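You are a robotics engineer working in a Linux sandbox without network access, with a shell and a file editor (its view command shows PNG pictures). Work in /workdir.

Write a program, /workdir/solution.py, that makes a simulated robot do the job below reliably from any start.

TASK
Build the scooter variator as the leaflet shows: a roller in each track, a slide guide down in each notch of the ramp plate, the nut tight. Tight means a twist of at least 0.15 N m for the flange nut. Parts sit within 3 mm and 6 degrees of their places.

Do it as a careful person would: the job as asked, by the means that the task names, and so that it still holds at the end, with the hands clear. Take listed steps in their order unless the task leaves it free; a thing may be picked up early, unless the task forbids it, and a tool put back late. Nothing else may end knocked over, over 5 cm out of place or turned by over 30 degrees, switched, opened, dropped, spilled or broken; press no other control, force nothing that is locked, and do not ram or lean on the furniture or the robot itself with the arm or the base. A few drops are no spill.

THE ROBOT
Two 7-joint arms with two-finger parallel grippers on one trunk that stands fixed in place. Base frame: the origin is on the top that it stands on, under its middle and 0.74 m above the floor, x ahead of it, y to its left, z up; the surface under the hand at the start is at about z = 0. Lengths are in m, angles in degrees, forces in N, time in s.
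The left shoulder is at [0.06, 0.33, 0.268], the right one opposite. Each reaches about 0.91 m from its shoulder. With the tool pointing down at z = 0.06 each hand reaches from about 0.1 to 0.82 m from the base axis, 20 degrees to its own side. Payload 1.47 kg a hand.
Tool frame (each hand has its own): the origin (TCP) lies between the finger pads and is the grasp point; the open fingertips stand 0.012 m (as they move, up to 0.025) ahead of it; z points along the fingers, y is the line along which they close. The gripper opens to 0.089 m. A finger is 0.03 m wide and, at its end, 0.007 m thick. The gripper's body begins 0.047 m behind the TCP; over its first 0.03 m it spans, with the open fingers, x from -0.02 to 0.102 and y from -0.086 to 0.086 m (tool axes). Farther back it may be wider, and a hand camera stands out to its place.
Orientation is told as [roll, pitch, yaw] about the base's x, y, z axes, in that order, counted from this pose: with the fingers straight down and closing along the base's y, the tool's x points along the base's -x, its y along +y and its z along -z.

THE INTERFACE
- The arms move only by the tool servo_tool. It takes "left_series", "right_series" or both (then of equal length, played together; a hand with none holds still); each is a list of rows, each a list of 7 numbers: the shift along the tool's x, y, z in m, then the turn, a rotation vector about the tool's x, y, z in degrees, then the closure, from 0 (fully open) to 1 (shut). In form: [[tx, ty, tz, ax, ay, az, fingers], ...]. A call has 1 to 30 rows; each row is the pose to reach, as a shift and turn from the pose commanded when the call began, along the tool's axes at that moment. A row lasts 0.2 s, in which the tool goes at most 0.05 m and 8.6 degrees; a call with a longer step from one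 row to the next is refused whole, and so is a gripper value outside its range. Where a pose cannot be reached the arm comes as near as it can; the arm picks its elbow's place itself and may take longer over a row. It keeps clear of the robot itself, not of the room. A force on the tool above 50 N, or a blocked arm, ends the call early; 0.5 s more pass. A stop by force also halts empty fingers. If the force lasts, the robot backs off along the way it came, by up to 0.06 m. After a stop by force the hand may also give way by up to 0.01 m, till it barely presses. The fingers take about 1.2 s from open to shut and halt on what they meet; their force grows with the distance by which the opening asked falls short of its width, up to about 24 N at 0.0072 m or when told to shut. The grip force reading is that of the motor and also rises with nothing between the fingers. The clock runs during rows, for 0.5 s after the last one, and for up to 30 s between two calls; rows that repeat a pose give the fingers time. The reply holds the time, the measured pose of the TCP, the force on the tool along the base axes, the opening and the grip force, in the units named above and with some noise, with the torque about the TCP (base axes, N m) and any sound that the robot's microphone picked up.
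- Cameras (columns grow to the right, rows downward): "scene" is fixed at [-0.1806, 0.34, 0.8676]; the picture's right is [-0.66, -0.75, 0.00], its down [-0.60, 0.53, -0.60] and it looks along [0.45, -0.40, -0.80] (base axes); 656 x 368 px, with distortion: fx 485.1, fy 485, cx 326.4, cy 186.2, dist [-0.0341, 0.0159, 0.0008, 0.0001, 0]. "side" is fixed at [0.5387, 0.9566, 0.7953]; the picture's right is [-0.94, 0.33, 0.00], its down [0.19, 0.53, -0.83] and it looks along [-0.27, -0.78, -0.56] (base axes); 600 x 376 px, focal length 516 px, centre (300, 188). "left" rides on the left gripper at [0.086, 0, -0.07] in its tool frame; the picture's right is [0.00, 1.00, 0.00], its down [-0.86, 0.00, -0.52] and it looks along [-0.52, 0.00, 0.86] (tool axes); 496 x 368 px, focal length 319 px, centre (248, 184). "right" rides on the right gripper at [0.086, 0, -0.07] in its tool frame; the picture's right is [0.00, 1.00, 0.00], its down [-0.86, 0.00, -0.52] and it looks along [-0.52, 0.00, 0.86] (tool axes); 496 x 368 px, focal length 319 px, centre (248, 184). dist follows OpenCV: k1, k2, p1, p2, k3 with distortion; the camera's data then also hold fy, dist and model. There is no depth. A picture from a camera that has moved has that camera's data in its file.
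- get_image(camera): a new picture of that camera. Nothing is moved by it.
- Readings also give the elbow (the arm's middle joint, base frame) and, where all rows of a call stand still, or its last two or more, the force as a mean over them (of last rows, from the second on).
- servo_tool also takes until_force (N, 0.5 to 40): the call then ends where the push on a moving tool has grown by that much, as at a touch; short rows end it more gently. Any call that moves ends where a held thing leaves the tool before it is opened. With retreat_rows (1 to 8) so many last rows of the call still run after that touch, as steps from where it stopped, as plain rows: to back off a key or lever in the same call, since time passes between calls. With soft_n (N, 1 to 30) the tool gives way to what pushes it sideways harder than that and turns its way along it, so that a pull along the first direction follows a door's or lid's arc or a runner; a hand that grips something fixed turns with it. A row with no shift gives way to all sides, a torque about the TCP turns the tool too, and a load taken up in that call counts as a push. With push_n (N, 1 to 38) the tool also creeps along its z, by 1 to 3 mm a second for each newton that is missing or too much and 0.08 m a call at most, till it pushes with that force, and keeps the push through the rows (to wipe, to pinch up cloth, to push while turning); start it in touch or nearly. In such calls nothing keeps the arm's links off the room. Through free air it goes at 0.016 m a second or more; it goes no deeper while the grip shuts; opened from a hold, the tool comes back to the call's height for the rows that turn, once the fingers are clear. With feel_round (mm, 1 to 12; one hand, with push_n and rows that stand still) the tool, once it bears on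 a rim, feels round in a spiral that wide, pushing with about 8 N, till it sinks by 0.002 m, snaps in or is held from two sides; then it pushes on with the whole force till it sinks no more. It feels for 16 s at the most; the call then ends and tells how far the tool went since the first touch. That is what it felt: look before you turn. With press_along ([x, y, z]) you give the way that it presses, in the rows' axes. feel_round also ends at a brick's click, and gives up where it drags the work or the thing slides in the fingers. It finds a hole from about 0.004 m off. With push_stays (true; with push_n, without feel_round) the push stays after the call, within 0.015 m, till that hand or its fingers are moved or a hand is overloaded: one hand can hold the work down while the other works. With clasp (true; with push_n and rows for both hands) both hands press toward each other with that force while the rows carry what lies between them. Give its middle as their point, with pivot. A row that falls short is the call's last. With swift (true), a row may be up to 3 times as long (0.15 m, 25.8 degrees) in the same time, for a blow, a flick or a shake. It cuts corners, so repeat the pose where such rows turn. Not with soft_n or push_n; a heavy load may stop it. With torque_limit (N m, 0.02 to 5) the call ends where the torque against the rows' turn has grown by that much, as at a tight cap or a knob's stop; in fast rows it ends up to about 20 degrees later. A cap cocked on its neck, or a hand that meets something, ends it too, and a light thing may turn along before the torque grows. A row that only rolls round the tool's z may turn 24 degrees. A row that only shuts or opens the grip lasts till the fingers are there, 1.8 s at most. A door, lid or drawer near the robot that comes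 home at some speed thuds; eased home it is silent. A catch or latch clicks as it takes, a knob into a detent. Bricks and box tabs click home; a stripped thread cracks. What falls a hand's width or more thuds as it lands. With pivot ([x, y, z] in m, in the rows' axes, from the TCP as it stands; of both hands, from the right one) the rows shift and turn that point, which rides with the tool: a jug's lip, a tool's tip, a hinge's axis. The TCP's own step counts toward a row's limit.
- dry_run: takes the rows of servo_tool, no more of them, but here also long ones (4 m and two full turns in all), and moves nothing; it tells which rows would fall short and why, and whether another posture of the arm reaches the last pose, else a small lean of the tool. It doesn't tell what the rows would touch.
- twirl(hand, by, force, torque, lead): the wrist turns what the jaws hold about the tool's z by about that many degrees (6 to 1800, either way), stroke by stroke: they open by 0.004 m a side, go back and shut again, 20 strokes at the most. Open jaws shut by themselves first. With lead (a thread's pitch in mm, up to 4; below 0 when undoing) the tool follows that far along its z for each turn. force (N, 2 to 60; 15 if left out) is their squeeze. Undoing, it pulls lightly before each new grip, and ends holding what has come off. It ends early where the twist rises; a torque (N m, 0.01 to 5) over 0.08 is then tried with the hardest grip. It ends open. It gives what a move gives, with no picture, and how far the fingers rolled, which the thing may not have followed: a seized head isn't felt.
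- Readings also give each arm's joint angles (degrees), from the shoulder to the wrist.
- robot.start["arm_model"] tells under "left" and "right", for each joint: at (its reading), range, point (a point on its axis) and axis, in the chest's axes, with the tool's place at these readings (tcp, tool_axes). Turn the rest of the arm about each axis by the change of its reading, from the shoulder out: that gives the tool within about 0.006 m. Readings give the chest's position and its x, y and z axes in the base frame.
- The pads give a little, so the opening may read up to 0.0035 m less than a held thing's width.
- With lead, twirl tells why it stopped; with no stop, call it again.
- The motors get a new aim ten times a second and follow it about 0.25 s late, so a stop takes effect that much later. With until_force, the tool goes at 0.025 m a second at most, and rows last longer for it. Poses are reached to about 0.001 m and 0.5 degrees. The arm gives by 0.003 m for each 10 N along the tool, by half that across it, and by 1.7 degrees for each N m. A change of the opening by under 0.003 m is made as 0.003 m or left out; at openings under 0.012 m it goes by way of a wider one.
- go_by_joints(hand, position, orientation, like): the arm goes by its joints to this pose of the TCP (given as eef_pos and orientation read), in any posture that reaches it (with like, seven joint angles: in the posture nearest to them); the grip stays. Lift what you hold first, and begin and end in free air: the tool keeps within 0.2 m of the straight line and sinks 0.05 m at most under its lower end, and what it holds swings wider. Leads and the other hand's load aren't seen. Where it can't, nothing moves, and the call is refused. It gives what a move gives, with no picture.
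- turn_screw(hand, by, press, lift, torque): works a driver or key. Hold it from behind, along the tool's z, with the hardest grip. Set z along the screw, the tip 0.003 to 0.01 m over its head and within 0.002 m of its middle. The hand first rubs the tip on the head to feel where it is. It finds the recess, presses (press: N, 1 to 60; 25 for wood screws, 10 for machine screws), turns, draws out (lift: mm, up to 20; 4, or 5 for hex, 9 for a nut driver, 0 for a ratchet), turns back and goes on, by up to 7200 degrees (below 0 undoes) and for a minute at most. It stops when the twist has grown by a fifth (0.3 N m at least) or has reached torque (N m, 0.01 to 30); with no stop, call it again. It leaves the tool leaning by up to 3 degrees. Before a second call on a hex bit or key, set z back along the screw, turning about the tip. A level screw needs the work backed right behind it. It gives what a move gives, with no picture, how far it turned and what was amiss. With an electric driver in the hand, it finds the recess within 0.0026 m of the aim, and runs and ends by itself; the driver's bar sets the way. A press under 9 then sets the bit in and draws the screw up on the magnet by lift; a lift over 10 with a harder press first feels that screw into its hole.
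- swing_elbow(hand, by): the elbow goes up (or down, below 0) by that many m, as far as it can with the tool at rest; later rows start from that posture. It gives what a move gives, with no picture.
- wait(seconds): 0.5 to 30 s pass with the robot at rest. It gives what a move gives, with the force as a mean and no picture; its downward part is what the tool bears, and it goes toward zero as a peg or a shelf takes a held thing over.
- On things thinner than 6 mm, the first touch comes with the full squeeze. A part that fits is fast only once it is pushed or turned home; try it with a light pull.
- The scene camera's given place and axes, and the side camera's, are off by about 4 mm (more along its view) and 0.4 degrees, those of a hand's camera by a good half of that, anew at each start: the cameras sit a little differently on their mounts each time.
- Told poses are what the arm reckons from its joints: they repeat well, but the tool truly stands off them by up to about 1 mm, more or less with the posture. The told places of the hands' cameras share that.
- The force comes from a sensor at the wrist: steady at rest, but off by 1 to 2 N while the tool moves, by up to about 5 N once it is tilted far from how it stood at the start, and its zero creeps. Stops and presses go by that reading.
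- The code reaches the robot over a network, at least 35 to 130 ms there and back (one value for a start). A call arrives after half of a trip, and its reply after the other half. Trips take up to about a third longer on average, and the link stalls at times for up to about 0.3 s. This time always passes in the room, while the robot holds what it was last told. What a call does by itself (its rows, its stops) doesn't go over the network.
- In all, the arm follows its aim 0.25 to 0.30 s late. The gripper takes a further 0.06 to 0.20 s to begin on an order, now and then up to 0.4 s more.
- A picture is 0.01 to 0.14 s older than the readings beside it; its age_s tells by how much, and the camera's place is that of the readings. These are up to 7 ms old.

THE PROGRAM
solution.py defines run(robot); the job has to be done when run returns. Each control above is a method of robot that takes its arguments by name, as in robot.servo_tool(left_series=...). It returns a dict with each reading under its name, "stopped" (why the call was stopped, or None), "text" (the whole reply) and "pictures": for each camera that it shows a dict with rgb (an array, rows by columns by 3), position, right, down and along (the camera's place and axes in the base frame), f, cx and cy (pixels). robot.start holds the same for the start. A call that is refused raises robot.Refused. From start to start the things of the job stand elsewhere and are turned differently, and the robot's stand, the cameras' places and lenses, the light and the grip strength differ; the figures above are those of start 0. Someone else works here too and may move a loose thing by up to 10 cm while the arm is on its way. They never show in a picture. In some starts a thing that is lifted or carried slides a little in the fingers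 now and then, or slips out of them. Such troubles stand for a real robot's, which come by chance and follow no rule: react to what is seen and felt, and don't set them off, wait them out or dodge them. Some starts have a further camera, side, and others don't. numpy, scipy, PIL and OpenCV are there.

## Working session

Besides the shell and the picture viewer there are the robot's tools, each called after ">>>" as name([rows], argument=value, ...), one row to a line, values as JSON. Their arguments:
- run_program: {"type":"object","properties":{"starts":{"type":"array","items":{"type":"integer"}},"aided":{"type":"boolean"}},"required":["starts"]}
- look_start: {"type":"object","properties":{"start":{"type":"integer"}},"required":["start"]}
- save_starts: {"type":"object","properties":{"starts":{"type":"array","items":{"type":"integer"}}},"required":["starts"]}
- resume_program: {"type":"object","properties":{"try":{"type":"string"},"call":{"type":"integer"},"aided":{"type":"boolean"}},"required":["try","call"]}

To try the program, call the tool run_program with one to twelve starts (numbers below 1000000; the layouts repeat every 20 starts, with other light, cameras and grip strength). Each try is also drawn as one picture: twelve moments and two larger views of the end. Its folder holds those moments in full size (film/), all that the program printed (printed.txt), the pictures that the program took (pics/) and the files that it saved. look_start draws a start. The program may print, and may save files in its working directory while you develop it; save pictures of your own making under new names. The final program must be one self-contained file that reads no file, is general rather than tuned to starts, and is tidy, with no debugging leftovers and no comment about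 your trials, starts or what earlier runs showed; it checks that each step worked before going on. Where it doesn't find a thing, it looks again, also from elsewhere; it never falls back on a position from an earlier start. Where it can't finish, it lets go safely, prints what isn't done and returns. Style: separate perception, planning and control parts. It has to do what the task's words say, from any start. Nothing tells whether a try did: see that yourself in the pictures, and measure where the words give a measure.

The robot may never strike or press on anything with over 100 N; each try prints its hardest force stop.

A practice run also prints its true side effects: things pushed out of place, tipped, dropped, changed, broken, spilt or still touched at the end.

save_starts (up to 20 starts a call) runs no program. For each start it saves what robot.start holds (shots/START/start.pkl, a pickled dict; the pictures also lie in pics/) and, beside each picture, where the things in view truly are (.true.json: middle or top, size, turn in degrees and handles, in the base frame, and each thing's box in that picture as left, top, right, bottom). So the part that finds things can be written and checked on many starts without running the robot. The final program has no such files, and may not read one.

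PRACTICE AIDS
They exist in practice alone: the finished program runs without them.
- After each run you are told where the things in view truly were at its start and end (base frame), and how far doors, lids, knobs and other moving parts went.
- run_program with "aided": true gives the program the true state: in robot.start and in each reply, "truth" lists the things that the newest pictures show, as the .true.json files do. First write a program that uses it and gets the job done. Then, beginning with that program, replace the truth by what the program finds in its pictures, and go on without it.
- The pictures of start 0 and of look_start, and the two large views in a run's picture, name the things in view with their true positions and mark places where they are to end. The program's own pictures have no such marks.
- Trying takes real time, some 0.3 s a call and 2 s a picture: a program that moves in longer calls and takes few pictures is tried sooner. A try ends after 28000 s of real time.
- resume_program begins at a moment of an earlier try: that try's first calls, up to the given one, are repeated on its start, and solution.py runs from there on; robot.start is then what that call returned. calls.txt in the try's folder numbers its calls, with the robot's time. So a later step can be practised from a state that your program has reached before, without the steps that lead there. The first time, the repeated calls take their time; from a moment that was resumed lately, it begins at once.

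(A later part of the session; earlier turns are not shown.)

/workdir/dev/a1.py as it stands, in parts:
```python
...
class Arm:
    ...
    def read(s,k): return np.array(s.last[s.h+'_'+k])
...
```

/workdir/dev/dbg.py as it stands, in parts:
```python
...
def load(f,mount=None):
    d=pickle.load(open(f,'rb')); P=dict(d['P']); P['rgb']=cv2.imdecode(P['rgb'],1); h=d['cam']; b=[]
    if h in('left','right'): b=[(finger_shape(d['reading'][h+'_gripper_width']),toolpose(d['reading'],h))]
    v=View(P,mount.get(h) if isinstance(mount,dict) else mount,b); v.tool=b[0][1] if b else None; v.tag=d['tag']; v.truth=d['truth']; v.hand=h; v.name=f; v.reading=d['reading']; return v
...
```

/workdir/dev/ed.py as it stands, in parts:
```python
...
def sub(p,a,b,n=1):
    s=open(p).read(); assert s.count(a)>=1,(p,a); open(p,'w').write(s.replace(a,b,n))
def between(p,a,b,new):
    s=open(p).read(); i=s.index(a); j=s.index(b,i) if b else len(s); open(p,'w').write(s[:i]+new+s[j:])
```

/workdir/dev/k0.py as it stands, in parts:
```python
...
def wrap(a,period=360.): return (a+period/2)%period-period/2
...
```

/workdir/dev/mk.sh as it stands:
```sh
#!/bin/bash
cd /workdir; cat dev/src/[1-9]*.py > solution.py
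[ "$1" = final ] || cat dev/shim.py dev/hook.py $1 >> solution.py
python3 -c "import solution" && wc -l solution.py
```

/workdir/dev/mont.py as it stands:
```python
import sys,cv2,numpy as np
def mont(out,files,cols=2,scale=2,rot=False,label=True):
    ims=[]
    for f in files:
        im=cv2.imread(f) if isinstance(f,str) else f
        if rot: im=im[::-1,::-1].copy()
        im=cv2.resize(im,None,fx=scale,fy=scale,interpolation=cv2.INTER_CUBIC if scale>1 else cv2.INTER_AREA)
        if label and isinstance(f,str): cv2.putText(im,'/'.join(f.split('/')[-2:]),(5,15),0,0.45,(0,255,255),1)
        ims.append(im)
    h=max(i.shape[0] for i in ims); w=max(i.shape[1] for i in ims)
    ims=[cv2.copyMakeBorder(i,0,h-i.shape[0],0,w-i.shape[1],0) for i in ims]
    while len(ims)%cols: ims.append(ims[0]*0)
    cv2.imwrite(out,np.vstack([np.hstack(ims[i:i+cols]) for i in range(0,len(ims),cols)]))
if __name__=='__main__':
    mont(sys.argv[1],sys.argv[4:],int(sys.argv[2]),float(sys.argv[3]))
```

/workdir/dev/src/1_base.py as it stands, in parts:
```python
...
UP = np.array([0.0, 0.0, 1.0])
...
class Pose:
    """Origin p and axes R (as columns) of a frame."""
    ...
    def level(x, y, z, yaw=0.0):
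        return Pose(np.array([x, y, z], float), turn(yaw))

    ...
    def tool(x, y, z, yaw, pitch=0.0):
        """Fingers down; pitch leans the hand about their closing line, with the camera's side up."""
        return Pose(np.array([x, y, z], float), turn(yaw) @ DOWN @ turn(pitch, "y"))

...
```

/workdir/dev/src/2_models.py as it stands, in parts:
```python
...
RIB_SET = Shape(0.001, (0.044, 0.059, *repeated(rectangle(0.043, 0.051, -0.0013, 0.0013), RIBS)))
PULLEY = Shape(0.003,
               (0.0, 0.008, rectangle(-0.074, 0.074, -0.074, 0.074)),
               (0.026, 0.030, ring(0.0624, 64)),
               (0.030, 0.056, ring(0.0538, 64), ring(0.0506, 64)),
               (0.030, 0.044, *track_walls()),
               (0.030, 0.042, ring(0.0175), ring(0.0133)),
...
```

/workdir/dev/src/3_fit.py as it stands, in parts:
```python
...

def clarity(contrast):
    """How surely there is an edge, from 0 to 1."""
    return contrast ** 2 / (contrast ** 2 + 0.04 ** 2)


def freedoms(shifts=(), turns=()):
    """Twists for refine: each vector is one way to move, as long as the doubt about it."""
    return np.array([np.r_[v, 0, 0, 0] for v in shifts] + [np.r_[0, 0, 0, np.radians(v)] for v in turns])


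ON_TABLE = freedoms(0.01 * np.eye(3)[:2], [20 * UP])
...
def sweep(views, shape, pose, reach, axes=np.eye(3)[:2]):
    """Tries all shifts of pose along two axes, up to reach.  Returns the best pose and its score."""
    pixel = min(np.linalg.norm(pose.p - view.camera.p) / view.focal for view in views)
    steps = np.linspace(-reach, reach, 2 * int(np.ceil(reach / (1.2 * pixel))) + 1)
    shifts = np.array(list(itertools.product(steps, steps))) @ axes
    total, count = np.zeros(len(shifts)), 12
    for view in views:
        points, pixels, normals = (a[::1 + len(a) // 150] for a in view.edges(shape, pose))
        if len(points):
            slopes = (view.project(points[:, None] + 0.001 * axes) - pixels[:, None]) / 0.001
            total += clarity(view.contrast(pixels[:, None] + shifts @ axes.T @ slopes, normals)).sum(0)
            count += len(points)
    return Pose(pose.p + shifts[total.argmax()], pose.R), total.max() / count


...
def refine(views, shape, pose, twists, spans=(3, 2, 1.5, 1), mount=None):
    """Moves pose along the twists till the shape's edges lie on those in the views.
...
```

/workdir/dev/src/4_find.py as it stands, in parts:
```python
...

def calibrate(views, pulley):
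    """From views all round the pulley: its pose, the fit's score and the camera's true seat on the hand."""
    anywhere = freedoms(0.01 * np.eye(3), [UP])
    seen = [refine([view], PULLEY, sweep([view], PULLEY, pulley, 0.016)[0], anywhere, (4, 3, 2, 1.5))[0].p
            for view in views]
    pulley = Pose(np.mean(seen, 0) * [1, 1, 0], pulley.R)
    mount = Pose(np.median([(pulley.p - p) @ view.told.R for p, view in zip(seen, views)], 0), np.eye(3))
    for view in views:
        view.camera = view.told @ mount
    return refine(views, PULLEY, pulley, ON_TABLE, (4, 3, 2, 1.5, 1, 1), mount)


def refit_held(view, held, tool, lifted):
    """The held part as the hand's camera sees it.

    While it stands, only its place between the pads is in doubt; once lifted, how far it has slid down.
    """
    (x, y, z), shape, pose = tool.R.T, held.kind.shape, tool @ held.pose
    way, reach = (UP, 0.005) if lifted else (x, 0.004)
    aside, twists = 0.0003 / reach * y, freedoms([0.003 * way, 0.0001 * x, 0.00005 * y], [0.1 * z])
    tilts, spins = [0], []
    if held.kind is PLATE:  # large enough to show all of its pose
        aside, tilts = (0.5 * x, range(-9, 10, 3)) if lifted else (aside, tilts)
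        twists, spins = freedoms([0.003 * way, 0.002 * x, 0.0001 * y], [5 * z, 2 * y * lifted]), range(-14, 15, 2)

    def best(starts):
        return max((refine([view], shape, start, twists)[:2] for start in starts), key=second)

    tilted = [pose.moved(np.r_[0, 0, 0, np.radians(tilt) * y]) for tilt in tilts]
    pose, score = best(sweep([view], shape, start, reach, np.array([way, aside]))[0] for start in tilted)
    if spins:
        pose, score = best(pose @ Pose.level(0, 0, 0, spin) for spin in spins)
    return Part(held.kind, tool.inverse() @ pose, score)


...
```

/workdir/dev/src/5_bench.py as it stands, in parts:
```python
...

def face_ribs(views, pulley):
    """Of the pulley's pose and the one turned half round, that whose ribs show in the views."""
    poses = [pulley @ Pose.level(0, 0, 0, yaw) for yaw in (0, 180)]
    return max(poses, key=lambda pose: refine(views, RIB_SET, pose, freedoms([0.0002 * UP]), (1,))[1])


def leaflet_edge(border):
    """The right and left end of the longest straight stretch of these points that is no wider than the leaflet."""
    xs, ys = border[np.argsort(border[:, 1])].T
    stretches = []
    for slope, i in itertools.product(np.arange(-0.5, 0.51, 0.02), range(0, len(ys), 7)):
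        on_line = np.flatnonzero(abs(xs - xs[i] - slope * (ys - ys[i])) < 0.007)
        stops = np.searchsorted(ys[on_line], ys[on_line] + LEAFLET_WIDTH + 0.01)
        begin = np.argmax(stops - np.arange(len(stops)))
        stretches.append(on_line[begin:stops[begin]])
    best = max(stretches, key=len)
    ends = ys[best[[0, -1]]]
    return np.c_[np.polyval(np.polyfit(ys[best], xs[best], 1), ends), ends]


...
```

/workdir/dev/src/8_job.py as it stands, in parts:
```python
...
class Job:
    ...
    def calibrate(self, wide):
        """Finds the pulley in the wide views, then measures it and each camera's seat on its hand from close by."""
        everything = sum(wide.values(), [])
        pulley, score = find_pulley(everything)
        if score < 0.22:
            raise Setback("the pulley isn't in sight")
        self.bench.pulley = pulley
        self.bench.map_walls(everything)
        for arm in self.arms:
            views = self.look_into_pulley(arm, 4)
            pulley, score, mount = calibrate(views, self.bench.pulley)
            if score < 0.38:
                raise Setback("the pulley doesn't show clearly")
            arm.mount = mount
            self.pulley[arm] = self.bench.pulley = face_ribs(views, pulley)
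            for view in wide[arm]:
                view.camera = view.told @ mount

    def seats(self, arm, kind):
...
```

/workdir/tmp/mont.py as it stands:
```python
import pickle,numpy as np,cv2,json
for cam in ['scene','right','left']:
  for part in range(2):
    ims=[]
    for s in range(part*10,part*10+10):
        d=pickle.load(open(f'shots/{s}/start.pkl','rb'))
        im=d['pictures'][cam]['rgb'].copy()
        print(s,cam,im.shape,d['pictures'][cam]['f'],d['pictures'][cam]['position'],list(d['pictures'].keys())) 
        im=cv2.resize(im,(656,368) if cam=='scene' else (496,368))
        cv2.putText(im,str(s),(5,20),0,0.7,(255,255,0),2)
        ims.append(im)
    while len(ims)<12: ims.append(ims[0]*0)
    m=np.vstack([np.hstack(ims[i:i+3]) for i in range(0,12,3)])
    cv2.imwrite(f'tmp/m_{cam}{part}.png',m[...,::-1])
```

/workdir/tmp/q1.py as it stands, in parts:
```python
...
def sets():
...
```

```bash
cd /workdir && cat dev/src/7_arm.py; cat dev/shim.py dev/hook.py dev/watch.py dev/ed.py; cat dev/leafeval.py
```

```text
# ======================================================================================
# Control
# ======================================================================================

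FULL_OPENING = 0.089


class Setback(Exception):
    """A step did not work out, and may be tried again."""


class Arm:
    """One arm with its gripper and its camera."""

    def __init__(self, robot, hand, obstacles):
        self.robot, self.hand, self.reading = robot, hand, robot.start
        self.chain, other = (Chain(robot.start, name) for name in (hand, "left" if hand == "right" else "right"))
        parked = other.cover(other.solve(other.home), hand_balls(FULL_OPENING))
        self.planner = Planner(self.chain, obstacles, parked)
        self.partner, self.mount = None, Pose.level(0, 0, 0)
        self.held = None  # the part between the fingers, with its pose in the tool frame
        self.aim, self.opening = self.pose, FULL_OPENING
        self.errand, self.shunned = self.pose, []  # where it was last sent, and where that led to a setback
        self.eye = self.pose.inward(np.array(robot.start["pictures"][hand]["position"]))

    def read(self, name):
        return np.array(self.reading[f"{self.hand}_{name}"], float)

    @property
    def pose(self):
        return Pose(self.read("eef_pos"), turn(self.read("orientation"), "xyz") @ DOWN)

    @property
    def joints(self):
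        return self.read("joint angles")

    @property
    def width(self):
        return float(self.read("gripper_width"))

    def hand_balls(self):
        return np.vstack([hand_balls(self.width), load_balls(self.held)]) if self.held else hand_balls(self.width)

    def shun_errand(self):
        if not alike(self.errand, self.chain.home):
            self.shunned.append(self.errand)

    def shuns(self, pose):
        """How many setbacks it has had at this tool pose."""
        return sum(alike(pose, other) for other in self.shunned)

    def check_hold(self):
        if self.width < 0.005:
            raise Setback(f"the {self.held.kind.name} slipped out of the fingers")

    def look(self, blocks=()):
        picture = self.robot.get_image(camera=self.hand)["pictures"][self.hand]
        return View(picture, self.mount, [(finger_shape(self.width), self.pose), *blocks])

    def travel(self, pose, joints=None):
        """Goes through free air to the pose, by the joints, so that the elbow stays up."""
        partner = self.partner.chain.cover(self.partner.joints, self.partner.hand_balls())
        planner = Planner(self.chain, self.planner.obstacles, partner)
        if joints is None:
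            clear, found = planner.posture([pose], self.hand_balls())
            if clear < -0.005:
                raise Setback(f"the {self.hand} hand has no room at {pose.p.round(2)}")
            joints = found[0]
        for tried in range(5):
            routes = planner.routes(self.joints, joints, self.hand_balls())
            route = next(itertools.islice(routes, tried, None), None)
            if route and all(self._leg(stop, pose if stop is route[-1] else None) for stop in route):
                return
        raise Setback(f"the {self.hand} arm has no free way to {pose.p.round(2)}")

    def _leg(self, joints, pose):
        """One leg of a route; the wrist turns over in short steps."""
        turning = abs(joints[4] - self.joints[4])
        steps = np.linspace(self.joints, joints, 2 + int(turning // 20) * (turning > 60))[1:-1]
        return all(self._go(step) for step in steps) and self._go(joints, pose)

    def _go(self, joints, pose=None, splits=3):
        """Goes to these joint angles, by halves if the robot refuses.  Returns whether it got there."""
        pose = pose or self.chain.pose(joints)
        try:
            self.reading = self.robot.go_by_joints(
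                hand=self.hand, position=pose.p.tolist(), like=joints.tolist(),
                orientation=Rotation.from_matrix(pose.R @ DOWN).as_euler("xyz", degrees=True).tolist())
        except self.robot.Refused:
            halfway = (self.joints + joints) / 2
            return splits > 0 and self._go(halfway, None, splits - 1) and self._go(joints, pose, splits - 1)
        self.aim = self.pose if self.reading["stopped"] else pose
        if self.reading["stopped"]:
            raise Setback(self.reading["stopped"])
        return True

    def _servo(self, steps, **options):
        """Plays rows of (shift, turn) with the fingers as they are set.  Returns why it was stopped, or None."""
        closure = np.clip(1 - self.opening / FULL_OPENING, 0, 1)
        rows = np.c_[steps, np.full(len(steps), closure)].tolist()
        self.reading = self.robot.servo_tool(**{f"{self.hand}_series": rows}, **options)
        return self.reading["stopped"]

    def move(self, pose, step=0.03, until_force=None):
        """Goes straight to the pose, by so much a row.  Returns why it didn't get there, or None."""
        shift = self.aim.inward(pose.p)
        twist = Rotation.from_matrix(self.aim.R.T @ pose.R).as_rotvec(degrees=True)
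        count = int(np.clip(np.ceil(max(np.linalg.norm(shift) / step, np.linalg.norm(twist) / 8)), 1, 29))
        steps = np.outer([*range(1, count + 1), count], np.r_[shift, twist] / count)
        stop = self._servo(steps, **({"until_force": until_force} if until_force else {}))
        if stop:
            done = np.clip(self.aim.inward(self.pose.p) @ shift / max(shift @ shift, 1e-12), 0, 1)
            pose = self.aim @ Pose(shift * done, Rotation.from_rotvec(twist * done, degrees=True).as_matrix())
        astray = np.linalg.norm(pose.p - self.pose.p) > 0.005
        self.aim = self.pose if astray else pose
        return stop or ("the arm falls short" if astray else None)

    def true_up(self, pose):
        """Makes up for what the hand lags sideways behind this pose."""
        for _ in range(2):
            lag = (pose.p - self.pose.p) * [1, 1, 0]
            if np.linalg.norm(lag) > 0.0003:
                self.move(Pose(self.aim.p + lag, self.aim.R))

    def feel_round(self, millimetres):
        """Presses down and feels round in a spiral so wide, till what the hand holds sinks in."""
        stop = self._servo(np.zeros((2, 6)), push_n=8, feel_round=millimetres)
        self.aim = Pose(self.pose.p - (0.0 if stop else 0.003) * UP, self.aim.R)

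    def fingers(self, opening):
        """Sets the opening; 0 grips."""
        if opening != self.opening:
            self.opening = opening
            self._servo(np.zeros((1, 6)))

    def twirl(self, by, torque, lead):
        """Turns what is between the fingers along its thread.  Returns why it stopped early, or None."""
        self.reading = self.robot.twirl(hand=self.hand, by=by, force=15, torque=torque, lead=lead)
        self.aim, self.opening = self.pose, self.width
        return self.reading["stopped"]

    def rise(self, z=0.115):
        if self.aim.p[2] < z - 0.002:
            self.move(self.aim.at_height(z))

    def release(self, wider=0.006):
        self.fingers(min(self.width + wider, FULL_OPENING))
        self.held = None
        self.rise(0.135)

    def let_go(self):
        """Lowers what the hand still holds onto whatever is below it."""
        if self.held:
            self.move(carry_pose(self.aim, self.held, 0.0), until_force=4)
            self.release()

    def park(self):
        if np.linalg.norm(self.aim.p - self.chain.home.p) > 0.01:
            self.errand = self.chain.home
            self.rise()
            self.travel(self.chain.home)

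    def bring(self, pose, joints=None):
        """Takes the other arm out of the way, then this one to the pose."""
        self.errand = pose
        self.partner.park()
        self.rise()
        self.travel(pose, joints)


# ---- development only ----
import pickle as _pickle, time as _time
class Logged:
    def __init__(s,robot): s.r=robot; s.start=robot.start; s.Refused=robot.Refused; s.last=robot.start; s.n=0; s.f=open('log.txt','w'); s.tag=''; s.calls=0
    def __getattr__(s,name):
        def call(**kw):
            s.calls+=1
            try: o=getattr(s.r,name)(**kw)
            except s.r.Refused as e:
                s.f.write(f'{s.calls} {name} REFUSED {e} {kw}\n'); s.f.flush(); raise
            if name=='get_image':
                s.n+=1; c=kw['camera']; P=dict(o['pictures'][c]); P['rgb']=cv2.imencode('.png',P['rgb'])[1]
                _pickle.dump(dict(P=P,cam=c,tag=s.tag,truth=o.get('truth'),reading={k:v for k,v in s.last.items() if k not in('pictures','text')}),open(f'v{s.n:03d}.pkl','wb'))
                s.f.write(f'{s.calls} picture {s.n} {c} {s.tag}\n')
            elif name!='dry_run':
                s.last=o; h=kw.get('hand') or ('left' if 'left_series' in kw else 'right')
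                extra={k:v for k,v in kw.items() if k not in('hand','like','position','orientation') and 'series' not in k}
                s.f.write(f"{s.calls} t={o['t']} {name[:5]} {h[0]} {o[h+'_eef_pos']} {o[h+'_orientation']} F{o[h+'_wrist_force']} w={o[h+'_gripper_width']} J{np.round(o[h+'_joint angles']).astype(int).tolist()} {extra or ''} {o.get('fingers rolled','')} {o['stopped'] or ''}\n")
            s.f.flush(); return o
        return call
_run=run
def _fmt(p): return f"{(p.p*1e3).round(1).tolist()} {Rotation.from_matrix(p.R).as_rotvec(degrees=True).round(1).tolist()}"
def run(robot):
    robot=Logged(robot); G=globals()
    def say(*a): robot.f.write('   # '+' '.join(map(str,a))+'\n'); robot.f.flush()
    def hook(name,fn):
        old=G[name]
        def new(*a,**k):
            r=old(*a,**k)
            try: fn(r,*a,**k)
            except Exception as e: say('hook',name,repr(e))
            return r
        G[name]=new
    def rel(a,b): return f"d{((a.p-b.p)*1e3).round(1).tolist()} r{Rotation.from_matrix(a.R@b.R.T).as_rotvec(degrees=True).round(1).tolist()}"
    hook('identify',lambda r,views,kind,*a,**k: len(views)<5 and say('locate' if len(views)<3 else 'stray',kind.name,_fmt(r.pose),round(r.score,2)))
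    hook('settle',lambda r,*a: say('settle',r.kind.name,round(r.score,2)))
    hook('refit_held',lambda r,view,held,tool,lifted: say('held' if lifted else 'grip',held.kind.name,(held.pose.p*1e3).round(1),rel(r.pose,held.pose),round(r.score,2)))
    hook('refit_seated',lambda r,views,kind,seat,*a: say('seated',kind.name,rel(r.pose,seat),round(r.score,2)))
    hook('plan_turn',lambda r,*a: say('turn',r and (r.arm.hand,_fmt(r.tool),round(r.width,4),r.play,r.turning)))
    hook('find_pulley',lambda r,*a: say('pulley',_fmt(r[0]),round(r[1],2)))
    hook('calibrate',lambda r,*a: say('calib',_fmt(r[0]),round(r[1],2)))
    G['print']=lambda *a: (say('PRINT',*a),__builtins__['print'](*a) if isinstance(__builtins__,dict) else __builtins__.print(*a))
    def tagged(cls,name):
        old=getattr(cls,name)
        def new(self,*a,**k):
            before=robot.tag; robot.tag=name+''.join(' '+getattr(x,'kind',x).name for x in a if isinstance(x,(Kind,Part)))
            try: return old(self,*a,**k)
            finally: robot.tag=before
        setattr(cls,name,new)
    for n in [n for n in vars(Job) if not n.startswith('_') and callable(vars(Job)[n]) and not isinstance(vars(Job)[n],staticmethod)]: tagged(Job,n)
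    om=Arm.move
    def move(self,pose,*a,**k):
        r=om(self,pose,*a,**k); say('off',((self.pose.p-pose.p)*1e3).round(1).tolist()); return r
    Arm.move=move
    ou=Bench.map_table
    def update(self,*a,**k):
        ou(self,*a,**k); say('loose',[(p.kind.name[:6],(p.pose.p*1e3).round().astype(int).tolist(),float(round(p.score,2))) for p in self.loose])
    Bench.map_table=update
    _run(robot)
_run2=run
def run(robot):
    PARTS=('steel sleeve','roller weight','ramp plate','slide guide','flange nut')
    known=[]; n=[0]
    def note(o):
        for t in o.get('truth') or []:
            if t['name'] in PARTS: continue
            c=np.array(t['centre']); same=[k for k in known if k[0]==t['name']]
            k=min(same,key=lambda k:np.linalg.norm(k[1]-c),default=None)
            if k is None or np.linalg.norm(k[1]-c)>(0.03 if 'pad' in t['name'] else 0.2): known.append([t['name'],c])
            elif np.linalg.norm(k[1]-c)>0.0025:
                print('MOVED',t['name'],k[1],'->',c,'by picture',n[0]); k[1]=c
    note(robot.start)
    class R:
        def __getattr__(s,name):
            f=getattr(robot,name)
            if name!='get_image': return f
            def g(**k):
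                o=f(**k); n[0]+=1; note(o); return o
            return g
    _run2(R())
    for c in robot.start['pictures']: note(robot.get_image(camera=c))
B,M,F,D,N,L,A,J=[f'/workdir/dev/src/{x}.py' for x in('1_base','2_models','3_fit','4_find','5_bench','6_plan','7_arm','8_job')]
H='/workdir/dev/hook.py'
def sub(p,a,b,n=1):
    s=open(p).read(); assert s.count(a)>=1,(p,a); open(p,'w').write(s.replace(a,b,n))
def between(p,a,b,new):
    s=open(p).read(); i=s.index(a); j=s.index(b,i) if b else len(s); open(p,'w').write(s[:i]+new+s[j:])
exec(open('/workdir/dev/dbg.py').read())
import json
def picjob(d):
    n=int(d.split('start')[-1]); st=pickle.load(open(f'/workdir/shots/{n%20}/start.pkl','rb'))
    job=Job(types.SimpleNamespace(start=st,Refused=KeyError))
    fs=[f[:-4] for f in sorted(glob.glob(d+'/pics/*.png')) if '/000_' not in f][:16]
    wide={}
    cf='/workdir/tmp/pc_'+os.path.basename(d)+'.pkl'; c=pickle.load(open(cf,'rb')) if os.path.exists(cf) else {}
    for a in job.arms:
        eye=a.pose.inverse()@View(st['pictures'][a.hand]).told; V=[]
        for f in fs:
            if f.endswith(a.hand):
                P=json.load(open(f+'.json')); P['rgb']=cv2.imread(f+'.png')[...,::-1]
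                v=View(P); v.tool=v.told@eye.inverse(); v.blocks=[(finger_shape(0.0888),v.tool)]; V.append(v)
        close=[v for v in V if v.tool.p[2]<0.2][:4]; wide[a]=[v for v in V if v.tool.p[2]>0.2]
        if a.hand not in c:
            P,s,M=calibrate(close,Pose.level(*np.mean([v.tool.p[:2] for v in close],0),0,0)); P=face_ribs(close,P); c[a.hand]=(P.p,P.R,M.p,M.R)
        job.pulley[a]=job.bench.pulley=Pose(*c[a.hand][:2]); a.mount=Pose(*c[a.hand][2:])
        for v in wide[a]: v.camera=v.told@a.mount
        s=a.chain.side; a.aim=a.chain.home
        a.reading=dict(st); a.reading.update({a.hand+'_joint angles':a.chain.solve(a.aim),a.hand+'_eef_pos':a.aim.p,a.hand+'_orientation':[0,0,-110*s],a.hand+'_gripper_width':0.03})
    pickle.dump(c,open(cf,'wb'))
    job.views=sum(wide.values(),[])
    T={}
    for f in glob.glob(f'/workdir/shots/{n%20}/pics/*.true.json'):
        j=json.load(open(f))
        for t in (j if isinstance(j,list) else j['things']): T[t['name'],tuple(t['centre'])]=t
    job.truth=list(T.values())
    return job
def leafpts(t):
    a=np.radians(t['yaw']); ex=np.array([np.cos(a),np.sin(a),0]); ey=np.array([-np.sin(a),np.cos(a),0]); c0=np.array(t['centre'])*[1,1,0]; w,d,h=t['size']
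    return np.array([c0+u*w/2*ex-d/2*ey+v*(ey*0.1485+[0,0,h]) for u in np.linspace(-1,1,43) for v in np.linspace(0,1,27)])
D=sorted(glob.glob('/workdir/runs/04[345]_*'),key=lambda d:d[-3:])
if __name__=='__main__':
    for d in D:
        job=picjob(d); job.bench.map_walls([v.behind(job.bench.assembly(job.bench.pulley)) for v in job.views])
        t=[t for t in job.truth if t['name']=='leaflet' and abs(t['centre'][1])<0.3][0]; P=leafpts(t); g=distances(job.bench.fixed,P)
        print(d[-3:],t['yaw'],'sticks out by (mm) low/mid/high',[int(1e3*g[(P[:,2]>=a)&(P[:,2]<a+0.09)].max()) for a in (0,0.09,0.18)],P[g.argmax()].round(3),flush=True)
```

```bash
cd /workdir && python3 - <<'E'
import json,glob
f=glob.glob('shots/12/pics/*scene.true.json')[0]
j=json.load(open(f))
for t in (j if isinstance(j,list) else j['things']): print({k:v for k,v in t.items() if k!='box'})
E
ls runs | tail -12; cat dev/dbg.py; cat dev/chk.py; cat dev/rep.py
```

```text
{'name': 'steel sleeve', 'centre': [0.408, -0.286, 0.021], 'size': [0.024, 0.024, 0.042], 'yaw': -77.0, 'tilt': 0, 'foot_top_z': [0.0, 0.042]}
{'name': 'roller weight', 'centre': [0.284, 0.243, 0.016], 'size': [0.02, 0.02, 0.015], 'yaw': 10.0, 'tilt': 90, 'foot_top_z': [0.005, 0.027]}
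{'name': 'roller weight', 'centre': [0.291, 0.2, 0.016], 'size': [0.02, 0.02, 0.015], 'yaw': 10.0, 'tilt': 90, 'foot_top_z': [0.005, 0.027]}
{'name': 'roller weight', 'centre': [0.299, 0.156, 0.016], 'size': [0.02, 0.02, 0.015], 'yaw': 10.0, 'tilt': 90, 'foot_top_z': [0.005, 0.027]}
{'name': 'roller weight', 'centre': [0.34, 0.253, 0.016], 'size': [0.02, 0.02, 0.015], 'yaw': -170.0, 'tilt': 90, 'foot_top_z': [0.005, 0.027]}
{'name': 'roller weight', 'centre': [0.348, 0.209, 0.016], 'size': [0.02, 0.02, 0.015], 'yaw': -170.0, 'tilt': 90, 'foot_top_z': [0.005, 0.027]}
{'name': 'roller weight', 'centre': [0.355, 0.166, 0.016], 'size': [0.02, 0.02, 0.015], 'yaw': -170.0, 'tilt': 90, 'foot_top_z': [0.005, 0.027]}
{'name': 'ramp plate', 'centre': [0.208, -0.209, 0.007], 'size': [0.097, 0.097, 0.014], 'yaw': 10.0, 'tilt': 0, 'foot_top_z': [0.0, 0.014]}
{'name': 'slide guide', 'centre': [0.237, -0.07, 0.009], 'size': [0.013, 0.016, 0.017], 'yaw': 174.0, 'tilt': 0, 'foot_top_z': [0.0, 0.017]}
{'name': 'slide guide', 'centre': [0.361, 0.101, 0.009], 'size': [0.013, 0.016, 0.017], 'yaw': 78.0, 'tilt': 0, 'foot_top_z': [0.0, 0.017]}
{'name': 'slide guide', 'centre': [0.469, 0.347, 0.009], 'size': [0.013, 0.016, 0.017], 'yaw': -110.0, 'tilt': 0, 'foot_top_z': [0.0, 0.017]}
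{'name': 'flange nut', 'centre': [0.312, -0.273, 0.006], 'size': [0.027, 0.027, 0.012], 'yaw': 72.0, 'tilt': 0, 'foot_top_z': [0.0, 0.012]}
{'name': 'roller board', 'centre': [0.319, 0.205, 0.004], 'size': [0.124, 0.1, 0.009], 'yaw': -80.0, 'tilt': 0, 'foot_top_z': [0.0, 0.009]}
{'name': 'leaflet', 'centre': [0.551, 0.045, 0.133], 'size': [0.42, 0.193, 0.265], 'yaw': -76.0, 'tilt': 0, 'foot_top_z': [0.0, 0.265]}
{'name': 'new brake pad', 'centre': [0.395, 0.556, 0.031], 'size': [0.008, 0.076, 0.051], 'yaw': -90.0, 'tilt': 3, 'foot_top_z': [0.006, 0.057]}
045_start116
045_start117
045_start119
046_start119
047_start119
047_start52
047_start56
047_start64
047_start66
047_start73
047_start79
047_start90
import sys,os,glob,pickle,time,numpy as np,cv2
sys.path.insert(0,'/workdir/dev')
from mont import mont
np.set_printoptions(precision=4,suppress=True,linewidth=170)
for _f in sorted(glob.glob('/workdir/dev/src/[1-8]*.py')): exec(compile(open(_f).read(),_f,'exec'))
def toolpose(o,h): return Pose(np.array(o[h+'_eef_pos']),Rotation.from_euler('xyz',o[h+'_orientation'],degrees=True).as_matrix()@DOWN)
def draw(view,things,scale=2,crop=None,gain=1):
    im=cv2.resize(np.clip(view.rgb[...,::-1]*float(gain),0,255).astype(np.uint8),None,fx=scale,fy=scale,interpolation=cv2.INTER_CUBIC); al=[]
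    for shape,pose in things:
        px=view.edges(shape,pose)[1]; al.append(px)
        for u in (px+0.5)*scale-0.5: cv2.circle(im,tuple((u*16).astype(int)),14,(0,0,255),-1,cv2.LINE_AA,4)
    if crop:
        c=((np.vstack(al).mean(0) if len(np.vstack(al)) else view.centre)*scale).astype(int)+crop; im=cv2.copyMakeBorder(im,crop,crop,crop,crop,0); c=np.clip(c,crop,[im.shape[1]-crop,im.shape[0]-crop]); im=im[c[1]-crop:c[1]+crop,c[0]-crop:c[0]+crop].copy()
    return im
def label(im,t): cv2.putText(im,str(t),(4,14),0,0.45,(0,255,255),1); return im
def load(f,mount=None):
    d=pickle.load(open(f,'rb')); P=dict(d['P']); P['rgb']=cv2.imdecode(P['rgb'],1); h=d['cam']; b=[]
    if h in('left','right'): b=[(finger_shape(d['reading'][h+'_gripper_width']),toolpose(d['reading'],h))]
    v=View(P,mount.get(h) if isinstance(mount,dict) else mount,b); v.tool=b[0][1] if b else None; v.tag=d['tag']; v.truth=d['truth']; v.hand=h; v.name=f; v.reading=d['reading']; return v
def loadall(d,tag='',mount=None): return [v for v in (load(f,mount) for f in sorted(glob.glob(d+'/v*.pkl'))) if v.tag.startswith(tag)]
def sheet(V,out='tmp/a.png',cols=4,scale=1): mont(out,[label(np.ascontiguousarray(v.rgb[:368,:496,::-1]),v.name[5:]+' '+v.tag) for v in V],cols,scale)
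KIND={'steel sleeve':'sleeve','roller weight':'roller','ramp plate':'plate','slide guide':'guide','flange nut':'nut'}
KD={'sleeve':SLEEVE,'roller':ROLLER,'plate':PLATE,'guide':GUIDE,'nut':NUT}; SH={k:v.shape for k,v in KD.items()}
def truepose(t):
    k=KIND[t['name']]; p=Pose.level(*t['centre'],t['yaw'])
    if k=='roller' and t['tilt']>45: p=Pose(p.p,p.R@turn(90,'x'))
    return p
def truths(V):
    T={}
    for v in V:
        for t in v.truth or []:
            if t['name'] in KIND: T[(t['name'],tuple(t['centre']))]=(KIND[t['name']],truepose(t))
    return list(T.values())
RUNS=sorted(glob.glob('/workdir/runs/01[234]_*'))
def cal(d):
    c=pickle.load(open('/workdir/tmp/cal.pkl','rb'))[d]; return {h:Pose(*c[h][:2]) for h in c},{h:Pose(*c[h][2:]) for h in c}
def runcal(d):
    f='/workdir/tmp/cal_'+os.path.basename(d)+'.pkl'
    if os.path.exists(f): c=pickle.load(open(f,'rb')); return {h:Pose(*c[h][:2]) for h in c},{h:Pose(*c[h][2:]) for h in c}
    P,M={}, {}; A=[v for v in map(load,sorted(glob.glob(d+'/v*.pkl'))[:20]) if v.tag.startswith(('calib','look_into'))]
    for h in('left','right'):
        V=[v for v in A if v.hand==h][:4]; P[h],s,M[h]=calibrate(V,Pose.level(*np.mean([v.tool.p[:2] for v in V],0),0,0))
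    pickle.dump({h:(P[h].p,P[h].R,M[h].p,M[h].R) for h in P},open(f,'wb')); return P,M
import re,types
def offjob(d,line=None,tags=('look_over','survey')):
    """A Job for planning offline, with the bench of the run's last survey before this log line."""
    n=int(d.split('start')[-1]); st=pickle.load(open(f'/workdir/shots/{n%20}/start.pkl','rb'))
    job=Job(types.SimpleNamespace(start=st,Refused=KeyError)); P,Mt=runcal(d); L=open(d+'/log.txt').read().splitlines()[:line]
    pics=[int(m[1]) for l in L if (m:=re.match(r'\d+ picture (\d+) \w+ (look_over|survey)',l))]; last=[pics.pop()]
    while pics and last[-1]-pics[-1]==1: last.append(pics.pop())
    job.bench.pulley=P['left']
    for a in job.arms:
        job.pulley[a]=P[a.hand]; a.mount=Mt[a.hand]; s=a.chain.side; a.aim=Pose.tool(0.33,s*0.36,0.32,-110*s)
        a.reading=dict(st); a.reading.update({a.hand+'_joint angles':a.chain.solve(a.aim),a.hand+'_eef_pos':a.aim.p,a.hand+'_orientation':[0,0,-110*s],a.hand+'_gripper_width':0.03})
    job.views=[load(d+f'/v{i:03d}.pkl',Mt) for i in last]
    return job
def why(arm,joints,balls):
    pts,_,R=arm.chain.forward(joints); links,lr=arm.chain.balls(joints); hand=pts[:,7:]+balls[:,:3]@R.transpose(0,2,1); obs=arm.planner.obstacles()+[TABLE,arm.planner.own_column]; out=[]
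    for name,c,r in (('link',links[:,1:],lr[1:]),('hand',hand,balls[:,3])):
        g=np.array([(distances([o],c)-r).min(0) for o in (obs[:-1] if name=='link' else obs)]); i,j=np.unravel_index(g.argmin(),g.shape); out.append(f'{name}{j} ob{i}/{len(obs)} {g.min()*1e3:.0f}')
    return out
"""montage of roller check pictures and last pictures of runs"""
import sys,os,re
from PIL import Image, ImageDraw
import numpy as np, cv2
rows=[]
for r in sys.argv[1:]:
    d=f'runs/{r}/pics'
    fs=sorted(f for f in os.listdir(d) if f.endswith('png') and not f.startswith('000'))
    best=None
    for f in fs:
        a=np.array(Image.open(f'{d}/{f}').convert('RGB'))
        h=cv2.cvtColor(a,cv2.COLOR_RGB2HSV)
        b=((h[...,0]>100)&(h[...,0]<125)&(h[...,1]>120)&(h[...,2]>60))[70:240,160:340].sum()
        if b>2500: best=f
    rows.append([f'{d}/{best}',f'{d}/{fs[-2]}',f'{d}/{fs[-1]}'])
M=Image.new('RGB',(300*len(rows),280*3))
for i,row in enumerate(rows):
    for j,f in enumerate(row):
        im=Image.open(f).convert('RGB').crop((98,10,398,290))
        ImageDraw.Draw(im).text((3,3),f[5:],fill=(255,255,0))
        M.paste(im,(300*i,280*j))
M.save('tmp/m.png')
"""One short report for each run folder."""
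import sys,re,glob,numpy as np
for d in sorted(sum((glob.glob(f'runs/{a}*') for a in sys.argv[1:]),[])):
    L=open(d+'/log.txt').read().splitlines(); lo={}; se={}; he={}; flips=0; prev={}; stops=[]; ev=[]; cal=[]; F=0
    for n,l in enumerate(L):
        if m:=re.match(r'   # locate (\D+) \[.* ([\d.]+)$',l): lo.setdefault(m[1].split()[-1][:3],[]).append(float(m[2]))
        elif m:=re.match(r'   # seated (\D+) d\[(.*?)\].* ([\d.]+)$',l): se.setdefault(m[1].split()[-1][:3],[]).append((float(m[3]),np.linalg.norm(eval(m[2]))))
        elif m:=re.match(r'   # held (\D+) \[.*d\[(.*?)\].* ([\d.]+)$',l): he.setdefault(m[1].split()[-1][:3],[]).append((float(m[3]),np.linalg.norm(eval(m[2]))))
        elif m:=re.match(r'   # (calib|pulley).* ([\d.]+)$',l): cal.append(m[2])
        elif 'PRINT' in l and 'is built' not in l: ev.append(f'{n+1}:'+l[11:].replace('Setback: ','')[:70])
        elif 'REFUSED' in l: ev.append(f'{n+1}:REFUSED')
        elif m:=re.match(r'\d+ t=\S+ (\w+) (\w) \[(.*?)\] .*F\[(.*?)\].*J\[(.*?)\](.*)',l):
            f=abs(eval(m[5])[4])>90; flips+=f and not prev.get(m[2]); prev[m[2]]=f; F=max(F,np.linalg.norm(eval(m[4])))
    print(d[5:],'cal',*cal,'| loc',*[f'{k}{min(v):.2f}' for k,v in lo.items()],'| held',*[f'{k}{len(v)}:{min(a for a,b in v):.2f}/{max(b for a,b in v):.1f}' for k,v in he.items()],
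          '| seat',*[f'{k}{min(a for a,b in v):.2f}/{max(b for a,b in v):.1f}' for k,v in se.items()],f'| flips {flips} F {F:.0f}')
    if ev: print('    ',*ev)
```

```bash
cd /workdir && python3 - <<'E'
exec(open('dev/ed.py').read())
between(D,'def calibrate(views, pulley):','def refit_held','''def fit_mount(views, pulley):
    """From views all round the pulley: its pose near this one, the fit's score and the camera's seat on the hand."""
    anywhere = freedoms(0.01 * np.eye(3), [UP])
    remount(views, Pose.level(0, 0, 0))
    seen = [refine([view], PULLEY, sweep([view], PULLEY, pulley, 0.016)[0], anywhere, (4, 3, 2, 1.5))[0].p
            for view in views]
    pulley = Pose(np.mean(seen, 0) * [1, 1, 0], pulley.R)
    mount = Pose(np.median([(pulley.p - p) @ view.told.R for p, view in zip(seen, views)], 0), np.eye(3))
    remount(views, mount)
    return refine(views, PULLEY, pulley, ON_TABLE, (4, 3, 2, 1.5, 1, 1), mount)


def calibrate(views, base):
    """As fit_mount, from the pose of the square base alone: the tracks and the ribs tell which side is which."""
    quarters = [Pose.level(0, 0, 0, yaw) for yaw in range(0, 360, 90)]
    pulley, score, mount = max((fit_mount(views, base @ quarter) for quarter in quarters[:2]), key=second)
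    remount(views, mount)
    ribs = [refine(views, RIB_SET, pulley @ quarter, freedoms([0.0002 * UP]), (1,))[1] for quarter in quarters]
    return pulley @ quarters[np.argmax(ribs)], score, mount


''')
sub(F,'''def clarity(contrast):''','''def remount(views, mount):
    """Takes the camera of these views to sit so on the hand."""
    for view in views:
        view.camera = view.told @ mount


def clarity(contrast):''')
sub(F,'''            for view in views:
                view.camera = view.told @ mount
    return pose, score, mount''','''            remount(views, mount)
    return pose, score, mount''')
between(N,'def face_ribs','def leaflet_edge','')
sub(J,'''            self.pulley[arm] = self.bench.pulley = face_ribs(views, pulley)
            for view in wide[arm]:
                view.camera = view.told @ mount
''','''            self.pulley[arm] = self.bench.pulley = pulley
            remount(wide[arm], mount)
''')
sub('dev/leafeval.py','; P=face_ribs(close,P)','')
E
cat > tmp/q2.py <<'E'
import sys
sys.argv=sys.argv[:1]
exec(open('/workdir/tmp/q1.py').read())
import random
for name,V in sets():
    c=np.mean([v.tool.p[:2] for v in V],0); t=time.process_time(); y0=random.choice([0,90,180,270])
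    P,s,M=calibrate(V,Pose.level(*c,0,y0))
    print(name,y0,round(wrap(P.yaw),1),round(s,2),round(time.process_time()-t,1),end=' | ',flush=True)
E
python3 tmp/q2.py; awk 'length>120' dev/src/*.py
```

```text
_start119left 270 0.3 0.63 0.8 | _start119right 180 -0.1 0.58 0.8 | 7_start52left 270 -0.1 0.59 0.9 | 7_start52right 90 0.1 0.58 0.9 | 7_start56left 90 0.2 0.59 0.9 | 7_start56right 90 0.0 0.56 0.9 | 7_start64left 90 0.5 0.57 0.8 | 7_start64right 90 0.3 0.57 0.9 | 7_start66left 180 -0.0 0.59 0.9 | 7_start66right 0 0.0 0.54 0.9 | 7_start73left 180 -0.0 0.55 0.9 | 7_start73right 0 -0.4 0.59 0.9 | 7_start79left 0 0.0 0.58 0.9 | 7_start79right 0 0.2 0.59 0.9 | 7_start90left 0 0.2 0.6 0.9 | 7_start90right 180 0.3 0.61 0.9 | _start100left 0 1.0 0.62 0.9 | _start100right 180 0.2 0.57 0.9 | _start101left 0 0.4 0.6 0.9 | _start101right 90 0.2 0.55 0.9 | _start102left 180 0.4 0.6 0.8 | _start102right 270 0.3 0.53 0.8 | _start103left 90 -0.1 0.57 0.8 | _start103right 270 0.3 0.6 0.9 | _start104left 180 0.4 0.56 0.9 | _start104right 270 0.3 0.59 0.9 | _start105left 0 0.5 0.62 0.9 | _start105right 270 -0.4 0.55 0.9 | _start106left 0 -0.0 0.58 0.9 | _start106right 0 0.4 0.6 0.9 | _start107left 180 -0.1 0.56 0.9 | _start107right 180 -0.0 0.56 0.9 | _start108left 180 -0.1 0.58 0.9 | _start108right 90 0.3 0.58 0.9 | _start109left 90 0.2 0.58 0.9 | _start109right 270 0.1 0.62 0.9 | _start110left 270 0.2 0.58 0.9 | _start110right 270 0.1 0.54 1.0 | _start111left 180 0.0 0.52 0.9 | _start111right 180 0.4 0.58 0.9 | _start112left 90 -0.0 0.57 0.9 | _start112right 90 0.4 0.57 0.9 | _start113left 180 0.1 0.6 0.9 | _start113right 0 -0.4 0.59 0.9 | _start114left 270 0.3 0.57 0.9 | _start114right 180 -0.0 0.58 0.9 | _start115left 0 0.1 0.61 0.9 | _start115right 0 -0.2 0.56 0.8 | _start116left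 270 -0.3 0.58 0.8 | _start116right 90 -0.2 0.55 0.9 | _start117left 180 -0.5 0.59 0.8 | _start117right 180 -0.0 0.55 0.9 | _start118left 270 -0.5 0.6 0.9 | _start118right 0 -0.5 0.63 0.9 | _start119left 270 0.1 0.62 0.8 | _start119right 180 0.1 0.59 0.9 | 
```

```bash
cd /workdir && dev/mk.sh dev/watch.py
```

```text
1903 solution.py
```

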